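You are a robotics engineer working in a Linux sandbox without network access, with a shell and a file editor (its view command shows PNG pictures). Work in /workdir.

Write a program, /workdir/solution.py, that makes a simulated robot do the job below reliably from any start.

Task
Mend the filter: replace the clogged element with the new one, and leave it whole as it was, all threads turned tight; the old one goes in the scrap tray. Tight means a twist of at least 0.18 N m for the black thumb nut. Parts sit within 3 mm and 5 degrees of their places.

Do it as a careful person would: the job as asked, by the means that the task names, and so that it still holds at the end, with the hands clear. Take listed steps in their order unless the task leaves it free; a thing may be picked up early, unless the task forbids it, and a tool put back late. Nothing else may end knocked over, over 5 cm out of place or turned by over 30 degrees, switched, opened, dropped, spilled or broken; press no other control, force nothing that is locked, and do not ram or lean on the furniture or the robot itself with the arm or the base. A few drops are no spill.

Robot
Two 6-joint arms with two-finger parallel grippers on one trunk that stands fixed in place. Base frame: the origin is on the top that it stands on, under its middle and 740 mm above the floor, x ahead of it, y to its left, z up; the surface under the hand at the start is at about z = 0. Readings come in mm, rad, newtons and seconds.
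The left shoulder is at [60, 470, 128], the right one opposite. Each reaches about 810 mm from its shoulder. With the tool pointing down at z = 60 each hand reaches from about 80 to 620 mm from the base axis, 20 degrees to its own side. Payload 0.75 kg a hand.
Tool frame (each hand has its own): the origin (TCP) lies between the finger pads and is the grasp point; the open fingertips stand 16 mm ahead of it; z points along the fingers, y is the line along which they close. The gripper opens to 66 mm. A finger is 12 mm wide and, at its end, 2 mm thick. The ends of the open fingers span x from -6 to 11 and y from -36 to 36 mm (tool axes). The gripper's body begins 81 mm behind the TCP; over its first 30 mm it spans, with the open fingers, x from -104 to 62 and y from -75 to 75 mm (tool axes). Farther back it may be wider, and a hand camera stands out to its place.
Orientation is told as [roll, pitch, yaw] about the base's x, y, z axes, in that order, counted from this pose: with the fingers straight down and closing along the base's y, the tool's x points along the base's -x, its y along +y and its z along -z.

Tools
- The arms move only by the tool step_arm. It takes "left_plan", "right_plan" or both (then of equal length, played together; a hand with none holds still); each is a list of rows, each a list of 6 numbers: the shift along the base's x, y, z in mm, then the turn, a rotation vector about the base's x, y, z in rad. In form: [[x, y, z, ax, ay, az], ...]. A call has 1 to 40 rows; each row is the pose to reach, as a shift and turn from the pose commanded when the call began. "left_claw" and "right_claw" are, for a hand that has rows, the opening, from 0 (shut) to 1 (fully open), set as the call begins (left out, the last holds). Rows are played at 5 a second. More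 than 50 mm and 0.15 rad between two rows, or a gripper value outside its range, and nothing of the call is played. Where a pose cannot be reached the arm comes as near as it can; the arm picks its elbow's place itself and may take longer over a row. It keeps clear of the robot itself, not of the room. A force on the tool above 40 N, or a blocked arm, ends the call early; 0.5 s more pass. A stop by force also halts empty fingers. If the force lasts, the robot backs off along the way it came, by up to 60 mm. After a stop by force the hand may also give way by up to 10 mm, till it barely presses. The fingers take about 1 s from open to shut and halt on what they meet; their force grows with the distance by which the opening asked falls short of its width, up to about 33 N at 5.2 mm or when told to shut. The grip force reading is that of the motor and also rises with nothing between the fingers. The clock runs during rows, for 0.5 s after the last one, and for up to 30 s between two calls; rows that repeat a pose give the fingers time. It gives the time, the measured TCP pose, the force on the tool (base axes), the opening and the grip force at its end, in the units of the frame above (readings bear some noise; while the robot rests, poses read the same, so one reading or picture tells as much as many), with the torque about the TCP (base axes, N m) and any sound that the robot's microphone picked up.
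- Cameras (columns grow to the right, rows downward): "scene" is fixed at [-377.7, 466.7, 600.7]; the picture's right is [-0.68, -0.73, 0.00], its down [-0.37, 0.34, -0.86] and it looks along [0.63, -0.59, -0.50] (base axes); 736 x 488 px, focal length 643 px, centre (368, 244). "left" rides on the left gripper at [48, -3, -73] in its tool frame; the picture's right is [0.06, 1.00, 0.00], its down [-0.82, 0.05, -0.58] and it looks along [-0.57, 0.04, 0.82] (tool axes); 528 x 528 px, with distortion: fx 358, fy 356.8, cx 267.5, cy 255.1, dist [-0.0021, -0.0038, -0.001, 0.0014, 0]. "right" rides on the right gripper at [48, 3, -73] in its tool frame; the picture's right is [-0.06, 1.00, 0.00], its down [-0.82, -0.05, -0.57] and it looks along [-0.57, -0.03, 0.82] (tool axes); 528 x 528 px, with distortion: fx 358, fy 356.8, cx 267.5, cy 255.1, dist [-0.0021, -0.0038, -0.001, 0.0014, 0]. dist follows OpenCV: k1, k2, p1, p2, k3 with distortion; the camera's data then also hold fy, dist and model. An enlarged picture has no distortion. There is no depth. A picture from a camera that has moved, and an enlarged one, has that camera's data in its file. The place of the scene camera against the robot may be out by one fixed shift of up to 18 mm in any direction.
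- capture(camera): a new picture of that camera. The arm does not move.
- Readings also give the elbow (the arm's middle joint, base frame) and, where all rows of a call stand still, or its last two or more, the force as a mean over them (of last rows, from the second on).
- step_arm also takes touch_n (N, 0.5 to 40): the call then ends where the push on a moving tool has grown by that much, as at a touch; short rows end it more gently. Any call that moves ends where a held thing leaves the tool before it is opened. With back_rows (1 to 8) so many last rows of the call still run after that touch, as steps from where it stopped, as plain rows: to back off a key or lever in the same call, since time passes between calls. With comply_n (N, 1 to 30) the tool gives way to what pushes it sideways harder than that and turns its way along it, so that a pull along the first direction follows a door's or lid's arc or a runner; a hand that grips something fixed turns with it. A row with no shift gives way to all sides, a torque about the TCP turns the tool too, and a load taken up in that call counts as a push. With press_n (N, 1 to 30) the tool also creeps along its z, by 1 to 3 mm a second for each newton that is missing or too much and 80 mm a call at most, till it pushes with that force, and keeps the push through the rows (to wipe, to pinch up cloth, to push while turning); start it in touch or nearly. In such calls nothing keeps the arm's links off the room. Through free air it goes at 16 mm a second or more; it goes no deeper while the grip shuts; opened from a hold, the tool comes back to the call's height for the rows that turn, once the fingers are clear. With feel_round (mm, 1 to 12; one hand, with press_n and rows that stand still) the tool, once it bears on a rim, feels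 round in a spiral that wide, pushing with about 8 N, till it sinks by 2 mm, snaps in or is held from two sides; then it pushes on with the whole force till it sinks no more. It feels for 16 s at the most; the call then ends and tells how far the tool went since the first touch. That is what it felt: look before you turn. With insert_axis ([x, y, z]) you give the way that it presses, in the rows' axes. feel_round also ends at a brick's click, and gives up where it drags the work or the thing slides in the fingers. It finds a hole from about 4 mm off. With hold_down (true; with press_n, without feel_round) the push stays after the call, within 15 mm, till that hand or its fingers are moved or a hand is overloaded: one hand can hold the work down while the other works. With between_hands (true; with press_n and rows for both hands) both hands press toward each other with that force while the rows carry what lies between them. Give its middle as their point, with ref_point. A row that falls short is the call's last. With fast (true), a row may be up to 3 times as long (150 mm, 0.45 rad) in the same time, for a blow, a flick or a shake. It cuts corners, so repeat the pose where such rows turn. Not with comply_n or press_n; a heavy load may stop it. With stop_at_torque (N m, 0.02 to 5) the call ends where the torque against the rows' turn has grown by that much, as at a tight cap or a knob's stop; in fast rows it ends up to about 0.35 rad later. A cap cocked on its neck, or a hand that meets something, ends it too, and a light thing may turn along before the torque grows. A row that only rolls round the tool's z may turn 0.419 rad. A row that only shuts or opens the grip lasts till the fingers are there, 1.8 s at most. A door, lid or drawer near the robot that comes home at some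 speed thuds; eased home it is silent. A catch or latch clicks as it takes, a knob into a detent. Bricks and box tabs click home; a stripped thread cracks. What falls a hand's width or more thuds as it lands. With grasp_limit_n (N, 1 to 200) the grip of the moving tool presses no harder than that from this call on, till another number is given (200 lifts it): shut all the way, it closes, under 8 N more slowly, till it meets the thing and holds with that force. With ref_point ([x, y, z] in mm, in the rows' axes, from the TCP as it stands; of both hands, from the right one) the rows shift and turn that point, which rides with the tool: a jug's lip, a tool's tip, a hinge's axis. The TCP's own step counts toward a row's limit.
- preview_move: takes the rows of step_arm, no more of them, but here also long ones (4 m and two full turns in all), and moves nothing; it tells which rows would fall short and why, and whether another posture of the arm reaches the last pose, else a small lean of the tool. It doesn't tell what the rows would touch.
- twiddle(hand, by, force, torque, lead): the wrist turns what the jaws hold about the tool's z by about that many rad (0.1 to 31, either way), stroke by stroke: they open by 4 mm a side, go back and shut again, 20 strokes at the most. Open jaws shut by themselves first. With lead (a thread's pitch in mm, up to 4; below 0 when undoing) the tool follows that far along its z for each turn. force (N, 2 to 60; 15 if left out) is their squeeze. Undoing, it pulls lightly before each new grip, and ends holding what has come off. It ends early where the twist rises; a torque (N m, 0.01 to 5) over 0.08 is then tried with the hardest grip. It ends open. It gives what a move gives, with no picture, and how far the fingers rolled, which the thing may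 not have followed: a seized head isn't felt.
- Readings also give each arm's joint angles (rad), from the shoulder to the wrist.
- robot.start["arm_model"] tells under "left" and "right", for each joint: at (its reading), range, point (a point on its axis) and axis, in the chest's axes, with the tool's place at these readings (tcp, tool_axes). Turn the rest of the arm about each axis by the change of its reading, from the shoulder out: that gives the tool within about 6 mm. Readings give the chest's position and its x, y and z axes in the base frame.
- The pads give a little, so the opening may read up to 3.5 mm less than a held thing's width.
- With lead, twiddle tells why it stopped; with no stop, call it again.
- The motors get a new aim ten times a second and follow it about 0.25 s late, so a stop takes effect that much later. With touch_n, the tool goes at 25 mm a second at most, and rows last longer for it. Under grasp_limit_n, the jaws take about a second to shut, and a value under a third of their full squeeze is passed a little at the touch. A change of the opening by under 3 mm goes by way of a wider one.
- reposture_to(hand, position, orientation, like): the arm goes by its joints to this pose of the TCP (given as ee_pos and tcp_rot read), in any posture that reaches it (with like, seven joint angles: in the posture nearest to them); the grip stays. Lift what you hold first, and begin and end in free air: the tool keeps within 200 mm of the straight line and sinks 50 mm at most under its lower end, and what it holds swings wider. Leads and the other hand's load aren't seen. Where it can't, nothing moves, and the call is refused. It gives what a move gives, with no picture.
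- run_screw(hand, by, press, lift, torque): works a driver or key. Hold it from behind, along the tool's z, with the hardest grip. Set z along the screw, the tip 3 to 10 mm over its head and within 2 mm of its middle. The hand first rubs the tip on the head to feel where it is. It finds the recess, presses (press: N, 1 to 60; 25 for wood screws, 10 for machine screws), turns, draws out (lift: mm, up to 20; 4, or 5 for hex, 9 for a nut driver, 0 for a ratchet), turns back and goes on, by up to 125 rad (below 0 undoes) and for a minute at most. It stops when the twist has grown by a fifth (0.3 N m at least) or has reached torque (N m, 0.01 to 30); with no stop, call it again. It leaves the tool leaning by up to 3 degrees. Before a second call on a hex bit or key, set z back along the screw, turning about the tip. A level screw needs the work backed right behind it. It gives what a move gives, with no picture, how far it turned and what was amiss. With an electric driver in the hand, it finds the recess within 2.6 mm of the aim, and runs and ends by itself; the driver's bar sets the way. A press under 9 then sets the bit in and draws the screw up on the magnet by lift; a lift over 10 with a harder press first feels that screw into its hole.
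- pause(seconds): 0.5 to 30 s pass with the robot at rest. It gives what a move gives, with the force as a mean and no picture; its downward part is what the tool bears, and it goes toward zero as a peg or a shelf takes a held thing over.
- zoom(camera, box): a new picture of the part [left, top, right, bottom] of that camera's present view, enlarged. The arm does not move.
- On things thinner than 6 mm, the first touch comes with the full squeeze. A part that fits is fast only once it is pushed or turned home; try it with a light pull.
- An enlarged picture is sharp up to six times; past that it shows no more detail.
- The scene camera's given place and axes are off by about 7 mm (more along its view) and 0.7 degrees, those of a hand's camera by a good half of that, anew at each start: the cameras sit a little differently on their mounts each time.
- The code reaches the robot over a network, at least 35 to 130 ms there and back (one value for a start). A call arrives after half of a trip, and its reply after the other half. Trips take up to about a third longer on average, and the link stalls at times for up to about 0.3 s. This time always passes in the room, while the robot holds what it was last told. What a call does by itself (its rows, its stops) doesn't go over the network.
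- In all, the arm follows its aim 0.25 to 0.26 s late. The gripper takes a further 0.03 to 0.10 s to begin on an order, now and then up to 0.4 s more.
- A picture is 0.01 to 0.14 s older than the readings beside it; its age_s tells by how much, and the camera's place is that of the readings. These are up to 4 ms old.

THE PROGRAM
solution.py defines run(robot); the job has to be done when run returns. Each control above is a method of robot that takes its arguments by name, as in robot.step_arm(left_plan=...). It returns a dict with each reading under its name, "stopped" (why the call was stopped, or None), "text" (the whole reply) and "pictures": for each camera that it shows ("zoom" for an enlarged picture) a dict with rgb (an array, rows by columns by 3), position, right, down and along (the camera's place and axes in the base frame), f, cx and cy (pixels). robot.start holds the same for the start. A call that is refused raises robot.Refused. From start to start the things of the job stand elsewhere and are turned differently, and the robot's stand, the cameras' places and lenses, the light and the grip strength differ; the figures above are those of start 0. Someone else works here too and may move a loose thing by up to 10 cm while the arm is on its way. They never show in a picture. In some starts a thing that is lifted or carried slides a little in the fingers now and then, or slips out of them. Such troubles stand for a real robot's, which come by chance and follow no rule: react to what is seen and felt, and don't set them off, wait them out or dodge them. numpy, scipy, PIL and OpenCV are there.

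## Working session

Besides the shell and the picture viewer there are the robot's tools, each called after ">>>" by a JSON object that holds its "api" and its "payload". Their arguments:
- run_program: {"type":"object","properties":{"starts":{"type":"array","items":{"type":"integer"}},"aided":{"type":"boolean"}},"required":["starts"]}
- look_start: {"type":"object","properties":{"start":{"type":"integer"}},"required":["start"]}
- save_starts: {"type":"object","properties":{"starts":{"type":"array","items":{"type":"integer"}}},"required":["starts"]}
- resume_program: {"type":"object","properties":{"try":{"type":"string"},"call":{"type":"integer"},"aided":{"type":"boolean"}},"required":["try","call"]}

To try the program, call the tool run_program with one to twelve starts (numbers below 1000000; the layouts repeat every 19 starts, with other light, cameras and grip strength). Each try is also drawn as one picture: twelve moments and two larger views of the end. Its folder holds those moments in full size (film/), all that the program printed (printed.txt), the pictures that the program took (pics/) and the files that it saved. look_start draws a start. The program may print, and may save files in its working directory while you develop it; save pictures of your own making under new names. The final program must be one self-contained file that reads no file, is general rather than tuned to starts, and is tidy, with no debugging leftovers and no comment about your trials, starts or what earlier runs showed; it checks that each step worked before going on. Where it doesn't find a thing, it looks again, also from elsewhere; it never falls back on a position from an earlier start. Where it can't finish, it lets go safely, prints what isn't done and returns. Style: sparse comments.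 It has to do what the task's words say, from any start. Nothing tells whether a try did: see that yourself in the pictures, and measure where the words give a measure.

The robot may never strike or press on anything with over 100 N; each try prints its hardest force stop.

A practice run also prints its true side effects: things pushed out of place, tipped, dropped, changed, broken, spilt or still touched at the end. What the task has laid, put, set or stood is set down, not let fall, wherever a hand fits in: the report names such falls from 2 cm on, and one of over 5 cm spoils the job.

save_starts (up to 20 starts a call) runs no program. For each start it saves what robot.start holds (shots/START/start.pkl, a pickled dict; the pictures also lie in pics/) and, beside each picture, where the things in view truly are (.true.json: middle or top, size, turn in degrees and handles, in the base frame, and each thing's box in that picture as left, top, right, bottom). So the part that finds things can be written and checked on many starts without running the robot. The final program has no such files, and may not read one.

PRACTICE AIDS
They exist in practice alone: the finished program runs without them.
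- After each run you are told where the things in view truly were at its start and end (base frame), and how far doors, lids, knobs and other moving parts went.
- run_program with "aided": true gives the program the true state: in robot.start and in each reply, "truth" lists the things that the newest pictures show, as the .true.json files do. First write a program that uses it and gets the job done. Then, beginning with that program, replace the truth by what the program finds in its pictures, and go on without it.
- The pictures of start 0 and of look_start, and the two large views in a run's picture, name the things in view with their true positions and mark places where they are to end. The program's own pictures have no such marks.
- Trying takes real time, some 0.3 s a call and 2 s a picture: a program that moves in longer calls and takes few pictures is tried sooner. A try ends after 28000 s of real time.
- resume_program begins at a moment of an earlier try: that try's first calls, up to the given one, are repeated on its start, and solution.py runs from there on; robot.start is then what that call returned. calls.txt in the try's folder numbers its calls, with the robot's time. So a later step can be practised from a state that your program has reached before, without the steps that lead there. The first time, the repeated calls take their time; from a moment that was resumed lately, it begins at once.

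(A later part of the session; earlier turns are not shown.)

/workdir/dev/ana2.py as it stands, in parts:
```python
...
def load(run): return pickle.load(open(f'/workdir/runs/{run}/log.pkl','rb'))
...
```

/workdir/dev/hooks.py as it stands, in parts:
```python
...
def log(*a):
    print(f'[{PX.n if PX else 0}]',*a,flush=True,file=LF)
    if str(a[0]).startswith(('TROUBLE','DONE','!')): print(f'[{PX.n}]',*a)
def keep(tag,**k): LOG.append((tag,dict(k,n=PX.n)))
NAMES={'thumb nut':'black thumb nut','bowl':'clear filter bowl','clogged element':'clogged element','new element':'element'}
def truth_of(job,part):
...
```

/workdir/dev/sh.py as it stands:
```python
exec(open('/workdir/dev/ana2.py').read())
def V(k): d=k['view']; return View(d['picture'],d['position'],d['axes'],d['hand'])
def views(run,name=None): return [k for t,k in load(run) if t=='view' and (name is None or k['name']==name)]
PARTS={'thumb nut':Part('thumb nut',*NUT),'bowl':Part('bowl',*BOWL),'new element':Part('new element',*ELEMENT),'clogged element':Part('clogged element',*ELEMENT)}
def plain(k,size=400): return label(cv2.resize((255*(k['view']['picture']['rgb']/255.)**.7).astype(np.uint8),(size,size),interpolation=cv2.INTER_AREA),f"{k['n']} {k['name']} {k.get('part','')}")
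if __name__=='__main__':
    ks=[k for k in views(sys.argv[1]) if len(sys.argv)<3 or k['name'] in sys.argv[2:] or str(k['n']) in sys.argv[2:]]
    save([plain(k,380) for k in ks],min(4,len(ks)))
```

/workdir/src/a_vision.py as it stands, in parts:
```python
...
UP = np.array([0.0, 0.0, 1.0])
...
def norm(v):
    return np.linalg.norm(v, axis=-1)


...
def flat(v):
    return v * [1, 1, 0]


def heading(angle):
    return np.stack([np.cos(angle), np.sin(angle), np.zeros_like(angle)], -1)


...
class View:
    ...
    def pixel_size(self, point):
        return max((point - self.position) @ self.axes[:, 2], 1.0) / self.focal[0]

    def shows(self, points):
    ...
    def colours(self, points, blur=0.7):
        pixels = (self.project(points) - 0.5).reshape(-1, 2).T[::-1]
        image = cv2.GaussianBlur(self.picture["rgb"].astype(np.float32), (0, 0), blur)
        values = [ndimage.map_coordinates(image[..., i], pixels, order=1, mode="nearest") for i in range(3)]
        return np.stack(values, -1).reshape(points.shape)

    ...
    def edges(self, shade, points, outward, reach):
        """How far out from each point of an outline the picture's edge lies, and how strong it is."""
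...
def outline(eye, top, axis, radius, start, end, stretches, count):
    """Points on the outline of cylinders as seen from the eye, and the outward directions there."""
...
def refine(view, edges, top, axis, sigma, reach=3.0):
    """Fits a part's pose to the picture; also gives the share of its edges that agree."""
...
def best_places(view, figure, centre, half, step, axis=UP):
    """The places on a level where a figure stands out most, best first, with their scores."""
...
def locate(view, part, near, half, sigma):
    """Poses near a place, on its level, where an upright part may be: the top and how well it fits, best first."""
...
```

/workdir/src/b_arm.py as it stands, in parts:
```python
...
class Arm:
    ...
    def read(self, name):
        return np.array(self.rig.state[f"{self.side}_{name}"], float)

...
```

```bash
cd /workdir && cat > dev/ds.py <<'EOF'
# data set of looks with the truth
import sys,glob; sys.argv=sys.argv[:1]
exec(open('/workdir/dev/sh.py').read().split("if __name__")[0])
TN={'thumb nut':'black thumb nut','bowl':'clear filter bowl','clogged element':'clogged element','new element':'element'}
def looks(pats):
    for d in sorted(sum((glob.glob(f'/workdir/runs/{p}*') for p in pats),[])):
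        r=d.split('/')[-1]; L=load(r); sn=[k for t,k in L if t=='snap']
        c=sn[0]['st']['job']['centre']
        for t,k in L:
            if t=='look': yield r,c,k,{x['name']:x for x in k['truth'] if 'centre' in x}
EOF
cat > /tmp/a.py <<'EOF'
exec(open('/workdir/dev/ds.py').read())
def shares(v,part,top,axis):
    fine=0.12+0.3*v.pixel_size(top); out=[]
    for reach,tol,st in ((4,2.5,.15),(8,2,.15),(8,2,.4),(12,2,.25),(6,1.5,.25)):
        g=0;w=0
        for radius,start,end,stretches,shade in part.edges:
            P,N=outline(v.position,top,axis,radius,start,end,stretches,36)
            gaps,s=v.edges(shade,P,N,min(reach*fine,radius/2)); seen=v.shows(P)&v.shows(P+N)
            g+=np.sum(seen&(s>st)&(abs(gaps)<tol*fine+(.25 if radius in(15.0,14.75) else 0))); w+=seen.sum()
        out.append(g/max(w,60))
    return out
R={}; t0=time.time(); caps={}
for r,c,k,T in looks(['024_start12','024_start15','024_start18','024_start9','021_start10','021_start6','024_start3']):
    v=V(k); whole=v.focal[0]<370
    for name in ('thumb nut','bowl','new element','clogged element'):
        part=PARTS[name]; t=T.get(TN[name])
        if t is None: continue
        top=np.array(t['centre'])+UP*part.height/2
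        if name==k['load'] and not whole and v.shows(top):
            p,rot,_=v.hand; x=(top-p)@rot
            if v.focal[0]<500: continue
            fits=[refine(v,part.edges,p+rot@[x0,0,z],UP,[3,3,3,.05,.05,.05]) for z in x[2]+np.array([-14,-9,-3,0,3,9,14]) for x0 in [0 if name=='thumb nut' else 3]]
            b=max(fits,key=lambda f:f[2])
            if abs(b[0][2]-top[2])>4: print('?',r,k['n'],name,b[0]-top,b[2]); continue
            R.setdefault((name,'hand',1),[]).append(shares(v,part,*b[:2]))
            for f in fits:
                if norm(f[0]-b[0])>3.5: R.setdefault((name,'hand',0),[]).append(shares(v,part,*f[:2]))
        elif whole and not k['load'] and t['centre'][2]<40 and k['n']>8:
            for tp,sc in best_places(v,part.figure,flat(v.position)+[90,0,part.height],240,3.0)[:3]:
                f=refine(v,part.edges,tp,UP,[2,2,2,.01,.01,.01]); ok=norm(flat(f[0]-top))<22
                if not ok and 'element' in name and min([norm(flat(f[0]-np.array(T[x]['centre']))) for x in('element','clogged element') if x in T])<40: continue
                R.setdefault((name,'table',int(ok)),[]).append(shares(v,part,*f[:2])+[sc])
        if 'element' in name and v.shows(top) and whole and ('clear filter bowl' not in T or T['clear filter bowl']['centre'][2]<50 or t['centre'][2]<40):
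            f=locate(v,part,top,20,2)
            if f and f[0][1]>.7:
                col=np.median(v.colours(f[0][0]+12*heading(np.arange(12)*np.pi/6)),0); caps.setdefault(name,[]).append(np.r_[col,(col[2]-col[0])/col[2]])
print(time.time()-t0)
for key in sorted(R):
    a=np.array(R[key]); print(key,len(a),'med',np.median(a,0),'edge',np.percentile(a,3 if key[2] else 97,axis=0),'ext',a.min(0) if key[2] else a.max(0))
for n,a in caps.items(): print(n,len(a),np.min(a,0),np.median(a,0),np.max(a,0))
EOF
python3 /tmp/a.py | cut -c1-220
```

```text
? 021_start10 129 clogged element [  3.68 -23.03   9.85] 0.9735099337748344
68.75495839118958
('bowl', 'hand', 0) 39 med [0.7  0.48 0.45 0.43 0.43] edge [0.85 0.78 0.74 0.74 0.7 ] ext [0.86 0.8  0.74 0.75 0.7 ]
('bowl', 'hand', 1) 9 med [0.93 0.8  0.78 0.72 0.75] edge [0.75 0.51 0.48 0.44 0.52] ext [0.73 0.5  0.47 0.43 0.5 ]
('bowl', 'table', 0) 78 med [0.58 0.31 0.23 0.22 0.24 0.44] edge [0.81 0.46 0.42 0.36 0.39 0.63] ext [0.83 0.57 0.46 0.42 0.48 0.68]
('bowl', 'table', 1) 9 med [0.89 0.83 0.65 0.72 0.73 0.95] edge [0.65 0.48 0.18 0.34 0.31 0.75] ext [0.59 0.4  0.09 0.24 0.19 0.74]
('clogged element', 'hand', 0) 16 med [0.42 0.36 0.32 0.34 0.26] edge [0.66 0.6  0.47 0.52 0.45] ext [0.68 0.66 0.53 0.58 0.49]
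('clogged element', 'hand', 1) 4 med [0.97 0.91 0.9  0.81 0.9 ] edge [0.96 0.89 0.88 0.76 0.89] ext [0.96 0.89 0.88 0.75 0.89]
('clogged element', 'table', 0) 36 med [0.43 0.25 0.2  0.21 0.17 0.28] edge [0.64 0.39 0.34 0.34 0.3  0.37] ext [0.66 0.39 0.36 0.36 0.31 0.42]
('new element', 'hand', 0) 19 med [0.4  0.35 0.33 0.32 0.26] edge [0.63 0.48 0.48 0.44 0.43] ext [0.67 0.55 0.55 0.48 0.47]
('new element', 'hand', 1) 5 med [0.97 0.92 0.91 0.84 0.92] edge [0.96 0.9  0.9  0.81 0.9 ] ext [0.96 0.9  0.9  0.81 0.9 ]
('new element', 'table', 0) 99 med [0.46 0.26 0.18 0.22 0.18 0.27] edge [0.71 0.42 0.42 0.42 0.36 0.42] ext [0.75 0.57 0.57 0.57 0.56 0.49]
('new element', 'table', 1) 37 med [0.93 0.82 0.82 0.82 0.76 0.95] edge [0.45 0.28 0.27 0.28 0.23 0.28] ext [0.42 0.22 0.22 0.23 0.2  0.25]
('thumb nut', 'hand', 0) 56 med [0.71 0.48 0.33 0.34 0.38] edge [0.81 0.58 0.46 0.42 0.53] ext [0.9  0.62 0.52 0.42 0.54]
('thumb nut', 'hand', 1) 14 med [0.97 0.82 0.82 0.77 0.83] edge [0.92 0.75 0.74 0.7  0.72] ext [0.91 0.73 0.7  0.69 0.72]
('thumb nut', 'table', 0) 89 med [0.7  0.48 0.37 0.36 0.34 0.41] edge [0.87 0.61 0.59 0.6  0.55 0.63] ext [0.9  0.66 0.66 0.61 0.59 0.67]
('thumb nut', 'table', 1) 16 med [0.94 0.81 0.8  0.81 0.77 0.98] edge [0.92 0.6  0.57 0.58 0.56 0.74] ext [0.92 0.49 0.47 0.48 0.47 0.72]
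new element 39 [ 13.18  73.87 129.27   0.65] [ 24.99  92.77 160.45   0.84] [ 75.16 143.14 215.86   0.9 ]
clogged element 17 [32.98 53.75 74.53  0.32] [45.7  63.7  83.37  0.44] [ 73.6   93.6  114.09   0.58]
```

```bash
cd /workdir && for r in runs/02[014]_start*; do t=$(grep -h " twist" $r/log.txt | awk '{printf "%s ",$3}'); [ -n "$t" ] && echo "${r:5}: $t"; done; python3 - <<'EOF'
import pickle,numpy as np
np.set_printoptions(suppress=True,linewidth=200,precision=2)
for r in('021_start6','021_start7'):
    L=[k for t,k in pickle.load(open(f'runs/{r}/log.pkl','rb')) if t=='step_arm']
    o=[(k['n'],len(k['args']['right_plan']),round(b['res']['t']-a['res']['t'],1),k['res']['right_moment'][2]) for a,b,k in zip(L,L[1:],L[1:]) if 'right_plan' in k['args'] and len(k['args']['right_plan'])==14][:8]
    print(r,o)
print(L[-1]['res']['text'][-300:])
print(np.array(pickle.load(open('shots/0/start.pkl','rb'))['arm_model']['right']['range']))
EOF
```

```text
020_start0: 0.19 0.26 0.25 0.33 0.34 0.37 
020_start1: 0.22 0.26 0.29 0.35 0.36 
020_start2: 0.2 0.21 0.26 0.31 0.33 0.37 
021_start10: 0.27 0.28 0.36 
021_start4: 0.28 0.33 0.34 0.37 
021_start6: 0.2 0.2 0.26 0.29 0.35 0.39 
021_start7: 0.21 0.26 0.28 0.29 0.38 
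024_start12: 0.28 0.27 0.3 0.36 
024_start13: 0.23 0.28 0.33 0.34 0.36 
024_start14: 0.24 0.27 0.33 0.36 
024_start15: 0.17 0.23 0.28 0.28 0.35 0.36 0.3 0.26 0.36 
024_start16: 0.24 0.26 0.3 0.31 0.39 
024_start17: 0.18 0.22 0.25 0.28 0.36 
024_start18: 0.28 0.24 0.29 0.34 0.37 
024_start8: 0.31 0.26 0.36 0.38 
021_start6 [(33, 14, 3.3, 0.02), (35, 14, 3.4, 0.02), (38, 14, 3.4, -0.03), (43, 14, 3.5, -0.03), (48, 14, 3.6, -0.05), (52, 14, 3.4, -0.06), (54, 14, 3.3, 0.0), (58, 14, 3.3, -0.05)]
021_start7 [(31, 14, 3.3, -0.03), (36, 14, 3.4, 0.02), (42, 14, 3.3, -0.02), (48, 14, 3.4, 0.0), (53, 14, 3.3, 0.01), (57, 14, 3.3, -0.03), (59, 14, 3.4, -0.03), (62, 14, 3.4, 0.02)]
: 66.4
right_gripper_force: 0.0
right_joint angles: [0.552, -0.422, 0.0, 1.812, -0.035, 1.719, 0.548]
right_elbow: [2.5, -507.1, 425.2]
right joints allow a turn about the tool's z of: [2.443, -3.491]
chest position: [-0.1, -0.1, 128.0]
chest axes: [[1.0, 0.0, 0.0], [0.0, 1.0, 0.0], [0.0, 0.0, 1.0]]
[[-3.05  3.05]
 [-1.82  1.22]
 [ 0.    0.  ]
 [ 0.03  3.11]
 [-3.05  3.05]
 [-1.83  2.2 ]
 [-3.05  3.05]]
```

View /workdir/runs/021_start6/film.png

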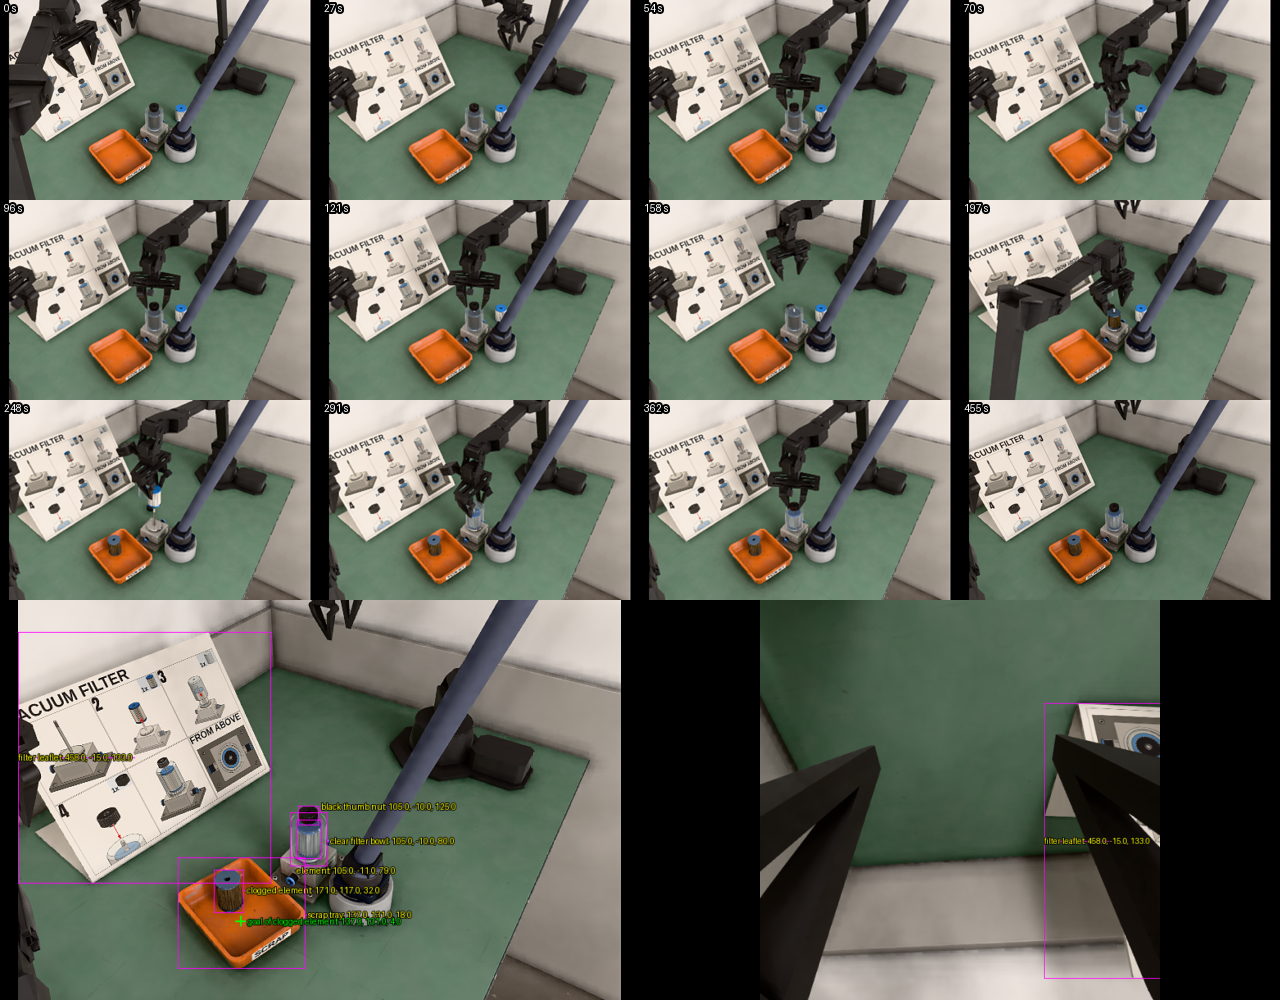

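```bash
cd /workdir; wc -l src/*.py dev/*.py; cat src/a_vision.py
```

```text
   336 src/a_vision.py
   238 src/b_arm.py
   516 src/c_job.py
    14 dev/an1.py
    10 dev/an2.py
    15 dev/an3.py
    10 dev/an4.py
    34 dev/ana.py
    30 dev/ana2.py
   335 dev/core.py
    10 dev/devutil.py
    10 dev/ds.py
     7 dev/e5.py
    27 dev/e6.py
    17 dev/e7.py
    36 dev/exp1.py
    19 dev/exp2.py
    42 dev/exp3.py
    10 dev/exp4.py
    71 dev/fing.py
    34 dev/geo1.py
    18 dev/geo2.py
    54 dev/geo3.py
    49 dev/geo4.py
    27 dev/geo5.py
    43 dev/hooks.py
    46 dev/lib.py
    13 dev/loc.py
     7 dev/m1.py
    19 dev/m2.py
     7 dev/mont.py
    15 dev/plot.py
     4 dev/r1.py
    18 dev/r2.py
    10 dev/reach.py
     8 dev/sh.py
    19 dev/slack.py
    17 dev/slides.py
    11 dev/t1.py
    10 dev/v1.py
     9 dev/v2.py
  2225 total
"""Replaces the clogged element of the vacuum filter. Lengths are in mm, angles in rad."""
import itertools
from dataclasses import dataclass

import cv2
import numpy as np
from scipy import ndimage
from scipy.spatial.transform import Rotation

UP = np.array([0.0, 0.0, 1.0])
DOWN = np.diag([-1.0, 1.0, -1.0])
SCREWS = np.array([[x, y, 11.0] for x in (-35, 35) for y in (-50, 50)])
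ROD_TIP = 123.4
PITCH = 1.0
SHADES = {"dark": (-0.8, -0.8, -0.8), "blue": (-1.5, -1.5, 3), "pale": (3, -6, 3), "clear": (5, -10, 5),
          "orange": (1.5, -1.5, 0)}


@dataclass(eq=False)
class Part:
    """A round part. Its pose is the middle of its top and the axis that points out of the top.

    Its figure serves to find it and its edges to measure it. Each entry is a cylinder: radius, depths of its two
    ends, the stretches of its outline that show, and the shade by which the inside stands out.
    """
    name: str
    width: float
    height: float
    seat: float
    grip_depth: float
    figure: tuple
    edges: tuple
    top: np.ndarray = None
    axis: np.ndarray = None
    fitted: bool = True


ELEMENT = (39.0, 56.0, 107.0, 10.0,
           ((19.85, 0.5, 3.6, "upper lower", "blue"), (19.5, 0.5, 56.0, "upper lower sides", "pale")),
           ((19.85, 0.5, 3.6, "upper lower", "blue"), (19.85, 3.6, 55.6, "lower", "blue"),
            (5.1, 0.0, 0.0, "ring", "any"), (4.1, 1.0, 1.0, "ring", "any")))
BOWL = (57.0, 72.0, 116.0, 12.0,
        ((28.0, 2.5, 72.0, "upper lower sides", "clear"),),
        ((25.5, 0.0, 0.0, "ring", "any"), (29.0, 4.0, 4.0, "ring", "any"),
         (28.95, 4.0, 72.0, "lower", "any"), (28.6, 4.0, 72.0, "sides", "any")))
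NUT = (29.0, 19.0, 135.0, 0.0,
       ((14.5, 0.9, 12.0, "upper lower", "dark"), (14.5, 0.9, 12.0, "upper lower", "pale")),
       ((15.0, 0.9, 13.0, "upper", "dark"), (14.75, 0.9, 13.0, "lower", "any"),
        (3.4, 0.6, 0.6, "ring", "any"), (4.05, 0.0, 0.0, "ring", "any")))
TIP_EDGES = ((1.98, 0.0, 0.0, "ring", "any"), (2.95, 1.0, 10.0, "upper sides", "any"))


class Trouble(Exception):
    pass


class Slipped(Trouble):
    pass


def turn(vector):
    return Rotation.from_rotvec(vector).as_matrix()


def turn_of(matrix):
    return Rotation.from_matrix(matrix).as_rotvec()


def norm(v):
    return np.linalg.norm(v, axis=-1)


def unit(v):
    return v / np.maximum(norm(v), 1e-9)[..., None]


def dot(a, b):
    return (a * b).sum(-1)


def flat(v):
    return v * [1, 1, 0]


def heading(angle):
    return np.stack([np.cos(angle), np.sin(angle), np.zeros_like(angle)], -1)


def pointing_down(yaw, lean=0.0):
    return turn(UP * yaw) @ turn([0, -lean, 0]) @ DOWN


def onto(a, b):
    """The least rotation that takes the direction a to b."""
    across = np.cross(a, b)
    return turn(unit(across) * np.arctan2(norm(across), a @ b))


def level_grid(centre, half, step):
    a = np.arange(-half, half + step / 2, step)
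    return centre + np.stack(np.meshgrid(a, a, [0.0], indexing="ij"), -1)[:, :, 0]


def best_motion(points, normals, gaps, pivot, sigma, scale, gone=0.0):
    """The shift and turn about the pivot that move points by the gaps along their normals, heedless of strays."""
    rows, x = np.c_[normals, np.cross(points - pivot, normals)] * sigma, np.zeros(6)
    for width in (8, 4, 2, 1, 1, 1):
        weight = 1 / ((width * scale) ** 2 + (rows @ x - gaps) ** 2)
        x = np.linalg.solve(rows.T @ (rows * weight[:, None]) + np.eye(6), rows.T @ (weight * gaps) - gone / sigma)
    return x * sigma


class View:
    """A picture with its camera, and the pose and opening of the fingers that stand in it."""

    def __init__(self, picture, position=None, axes=None, hand=None):
        self.picture, self.hand = picture, hand
        self.position = np.array(picture["position"], float) if position is None else position
        self.axes = np.c_[picture["right"], picture["down"], picture["along"]] if axes is None else axes
        self.focal = np.array([picture["f"], picture.get("fy", picture["f"])])
        self.centre = np.array([picture["cx"], picture["cy"]])
        self.size = np.array(picture["rgb"].shape[1::-1])

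    def moved(self, shift, rotation, pivot):
        def carry(point):
            return pivot + shift + rotation @ (point - pivot)
        hand = self.hand and (carry(self.hand[0]), rotation @ self.hand[1], self.hand[2])
        return View(self.picture, carry(self.position), rotation @ self.axes, hand)

    def project(self, points):
        local = (points - self.position) @ self.axes
        x, y = (local[..., i] / np.maximum(local[..., 2], 1.0) for i in (0, 1))
        k1, k2, p1, p2 = self.picture.get("dist", np.zeros(4))[:4]
        r = np.minimum(x * x + y * y, 2.0)
        gain = 1 + r * (k1 + r * k2)
        return self.centre + self.focal * np.stack([x * gain + 2 * p1 * x * y + p2 * (r + 2 * x * x),
                                                    y * gain + 2 * p2 * x * y + p1 * (r + 2 * y * y)], -1)

    def pixel_size(self, point):
        return max((point - self.position) @ self.axes[:, 2], 1.0) / self.focal[0]

    def shows(self, points):
        pixels = self.project(points)
        seen = np.all((pixels > 2) & (pixels < self.size - 2), -1)
        if self.hand:
            tcp, rotation, opening = self.hand
            eye, ray = (self.position - tcp) @ rotation, (points - self.position) @ rotation
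            for x in (12, -4):
                hit = eye + ray * ((x - eye[0]) / np.minimum(ray[..., :1], -1e-3))
                seen &= (hit[..., 2] > 18) | (abs(hit[..., 1]) < opening / 2 - 1.5)
        return seen

    def colours(self, points, blur=0.7):
        pixels = (self.project(points) - 0.5).reshape(-1, 2).T[::-1]
        image = cv2.GaussianBlur(self.picture["rgb"].astype(np.float32), (0, 0), blur)
        values = [ndimage.map_coordinates(image[..., i], pixels, order=1, mode="nearest") for i in range(3)]
        return np.stack(values, -1).reshape(points.shape)

    def contrast(self, shade, points, outward, span):
        """How much the shade falls across each point of an outline; about 1 at a plain edge."""
        blur = np.clip(0.3 * span / self.pixel_size(points.reshape(-1, 3).mean(0)), 0.7, 6)
        pair = self.colours(np.stack([points - span * outward, points + span * outward]), blur)
        return measure(shade, pair[0] - pair[1]) / (pair.mean((0, -1)) + 15)

    def edges(self, shade, points, outward, reach):
        """How far out from each point of an outline the picture's edge lies, and how strong it is."""
        pixel = self.pixel_size(points.mean(0))
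        step = max(reach / 16, pixel / 2)
        offsets = np.arange(-21, 22) * step
        profile = self.colours(points[:, None] + offsets[:, None] * outward[:, None], max(0.7, step / pixel))
        slope = measure(shade, -6 * ndimage.gaussian_filter1d(profile, 1.2, order=1, axis=1))
        slope /= profile.mean((1, 2))[:, None] + 15
        near = np.maximum(1 - 0.6 * (offsets / reach) ** 2, 0)
        best = (np.sqrt(np.maximum(slope, 0)) * near)[:, 1:-1].argmax(1) + 1
        a, b, c = (slope[np.arange(len(best)), best + i] for i in (-1, 0, 1))
        return offsets[best] + step * np.clip(0.5 * (a - c) / np.minimum(a - 2 * b + c, -1e-9), -1, 1), b


def measure(shade, colours):
    return 3 * norm(colours) if shade == "any" else colours @ np.array(SHADES[shade], np.float32)


def outline(eye, top, axis, radius, start, end, stretches, count):
    """Points on the outline of cylinders as seen from the eye, and the outward directions there."""
    top, axis = top[..., None, :], axis[..., None, :]
    height = dot(eye - top, axis)
    radial = eye - top - height[..., None] * axis
    front, side = unit(radial), unit(np.cross(axis, radial))
    graze = np.arccos(np.minimum(radius / np.maximum(norm(radial), 1e-6), 1))
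    t = (np.arange(count) + 0.5) / count * 2 - 1
    near, far = t * graze, np.pi + t * (np.pi - graze)
    points, outward = [], []
    for stretch in stretches.split():
        angle, depth = {"upper": (np.where(height > -start, far, near), start),
                        "lower": (np.where(height < -end, far, near), end),
                        "sides": (np.sign(t) * graze, (start + abs(t) * (end - start))[:, None]),
                        "ring": (np.pi * t + 0 * graze, start)}[stretch]
        spoke = np.cos(angle)[..., None] * front + np.sin(angle)[..., None] * side
        point = top - depth * axis + radius * spoke
        normal = spoke
        if stretch != "sides":
            normal = unit(np.cross(np.cross(axis, spoke), point - eye))
            away = spoke if stretch == "ring" else spoke + axis * (1e-3 if stretch == "upper" else -1e-3)
            normal = normal * np.sign(dot(normal, away))[..., None]
        points.append(point)
        outward.append(normal)
    return np.concatenate(points, -2), np.concatenate(outward, -2)


def trace(view, edges, top, axis, reach):
    """The edges that the picture shows near a part's pose: points, normals, gaps, and how many were looked for."""
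    found, wanted = [], 0
    for radius, start, end, stretches, shade in edges:
        points, outward = outline(view.position, top, axis, radius, start, end, stretches, 36)
        gaps, strength = view.edges(shade, points, outward, min(reach, radius / 2))
        seen = view.shows(points) & view.shows(points + 1.0 * outward)
        found.append(np.c_[points, outward, gaps][seen & (strength > 0.15)])
        wanted += seen.sum()
    found = np.vstack(found)
    return found[:, :3], found[:, 3:6], found[:, 6], wanted


def refine(view, edges, top, axis, sigma, reach=3.0):
    """Fits a part's pose to the picture; also gives the share of its edges that agree."""
    gone, fine = np.zeros(6), 0.12 + 0.3 * view.pixel_size(top)
    for reach in np.geomspace(reach, 4 * fine, 4):
        points, normals, gaps, wanted = trace(view, edges, top, axis, reach)
        motion = best_motion(points, normals, gaps, top, np.array(sigma, float), max(fine, reach / 8), gone)
        top, axis, gone = top + motion[:3], turn(motion[3:]) @ axis, gone + motion
    return top, axis, np.sum(abs(gaps) < 2.5 * fine) / max(wanted, 60)


def likeness(view, figure, tops, axes, span):
    """How well a figure stands out at each of many poses, up to 1."""
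    scores = []
    for *cylinder, shade in figure:
        points, outward = outline(view.position, tops, axes, *cylinder, 8)
        seen = view.shows(points)
        score = np.clip(view.contrast(shade, points, outward, span), -0.5, 1)
        scores.append((score * seen).sum(-1) / np.maximum(seen.sum(-1), 0.8 * seen.shape[-1]))
    return np.mean(scores, 0)


def best_places(view, figure, centre, half, step, axis=UP):
    """The places on a level where a figure stands out most, best first, with their scores."""
    tops = level_grid(centre, half, step)
    score, seen = np.zeros(tops.shape[:2]), view.shows(tops)
    if seen.any():
        score[seen] = likeness(view, figure, tops[seen], axis, 0.9 * step)
    peaks = (score == ndimage.maximum_filter(score, 7)) & (score > 0.2)
    order = np.argsort(-score[peaks])
    return list(zip(tops[peaks][order], score[peaks][order]))


def locate(view, part, near, half, sigma):
    """Poses near a place, on its level, where an upright part may be: the top and how well it fits, best first."""
    fits = []
    for top, score in best_places(view, part.figure, near, half, np.clip(half / 25, 1.0, 3.0))[:3]:
        top, _, share = refine(view, part.edges, top, UP, [2, 2, sigma, 0.01, 0.01, 0.01])
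        fits.append((top, share * min(1.0, 0.6 + 0.6 * score)))
    return sorted(fits, key=lambda fit: -fit[1])


def find_mount(view, opening):
    """How far a hand camera (view in tool axes) truly sits from its given place, told by the open fingers."""
    y, points, outward = opening / 2, [], []
    for side in ([1, -1, 1], [1, 1, 1]):
        for a, b, count in (([7.95, y, 16], [-0.35, y, 16], 10), ([-1.6, y, 14.5], [-5.35, y, -8], 16),
                            ([13.35, y + 5.3, -2], [9.35, y + 0.55, 14.5], 16)):
            line = np.linspace(a, b, count) * side
            points.append(line)
            outward.append(unit(np.cross(line - view.position, line[-1] - line[0])) * side[1])
    points, outward = np.vstack(points), np.vstack(outward)
    span = np.arange(-12, 12.1, 1.0)
    shifts = np.array(list(itertools.product(span, span, span[::2])))
    mount = shifts[np.clip(view.contrast("dark", points - shifts[:, None], outward, 0.8), -0.5, 0.5).mean(1).argmax()]
    for reach in (1.4, 0.9, 0.6):
        gaps, strength = view.edges("dark", points - mount, outward, reach)
        good = strength > 0.15
        mount = mount - best_motion(points[good], outward[good], gaps[good], 0.0,
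                                    np.array([4, 4, 5, 1e-6, 1e-6, 1e-6]), 0.12, np.r_[-mount, 0, 0, 0])[:3]
    return mount, np.mean(good & (abs(gaps) < 0.3))


def screw_spots(view, centre, half):
    """Places on the level of the plate's screws that look like a bright ring round a dark hole, and how much so."""
    step = 0.25
    grid = level_grid(flat(centre) + UP * SCREWS[0, 2], half, step)
    grey = view.colours(grid, 0.5).mean(2)
    r = np.hypot(*np.mgrid[-14:15, -14:15]) * step
    window = ((r < 3.3) / np.sum(r < 3.3)).astype(np.float32)
    ring = np.interp(r, [1.5, 2.4], [0, 1]).astype(np.float32)
    ring -= (ring * window).sum()
    ring /= np.sqrt((ring ** 2 * window).sum())
    spread = cv2.filter2D(grey ** 2, -1, window) - cv2.filter2D(grey, -1, window) ** 2
    match = cv2.filter2D(grey, -1, ring * window) / np.sqrt(np.maximum(spread, 0) + 9)
    peaks = np.argwhere(((match == ndimage.maximum_filter(match, 9)) & (match > 0.78))[1:-1, 1:-1]) + 1
    spots = []
    for i, j in peaks[np.argsort(-match[tuple(peaks.T)])[:14]]:
        fine = [0.5 * (a - c) / min(a - 2 * b + c, -1e-9) for a, b, c in (match[i - 1:i + 2, j], match[i, j - 1:j + 2])]
        spots.append([*(grid[i, j, :2] + step * np.array(fine)), match[i, j]])
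    return np.array(spots).reshape(-1, 3)


def match_screws(spots, screws, slack, swing):
    """Pairs of a screw and the spot where it shows, for the pattern shifted and turned within the given bounds."""
    seen, model = spots[:, 0] + 1j * spots[:, 1], screws[:, 0] + 1j * screws[:, 1]
    best, pairs = 0.0, []
    for (i, j), (a, b) in itertools.product(itertools.permutations(range(len(seen)), 2),
                                            itertools.combinations(range(4), 2)):
        spin = (seen[j] - seen[i]) / (model[b] - model[a])
        placed = (model - model[a]) * spin + seen[i]
        shift = abs(placed.mean() - model.mean())
        if abs(abs(spin) - 1) > 0.12 or abs(np.angle(spin)) > swing or shift > slack:
            continue
        gaps = abs(placed[:, None] - seen)
        hits = [(k, gaps[k].argmin()) for k in range(4) if gaps[k].min() < min(5, slack)]
        score = sum(spots[n, 2] for _, n in hits) - shift / 100
        if score > best:
            best, pairs = score, [(screws[k], np.r_[spots[n, :2], screws[k, 2]]) for k, n in hits]
    return pairs


def line_up(eye, pairs, pivot, sigma, scale):
    """The shift and turn about the pivot that put each pair's first point on the line of sight to its second."""
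    model, seen = (np.array(points) for points in zip(*pairs))
    rays = unit(seen - eye)
    across = unit(np.cross(rays, [1.0, 0, 0]))
    normals = np.vstack([across, np.cross(rays, across)])
    shift, rotation = np.zeros(3), np.eye(3)
    for width in (30, 10, 3, 1, 1):
        points = np.tile((model - pivot) @ rotation.T + pivot + shift, (2, 1))
        gaps = dot(eye - points, normals)
        motion = best_motion(points, normals, gaps, pivot + shift, sigma, width * scale, np.r_[shift, turn_of(rotation)])
        shift, rotation = shift + motion[:3], turn(motion[3:]) @ rotation
    return shift, rotation, abs(gaps).max()
```

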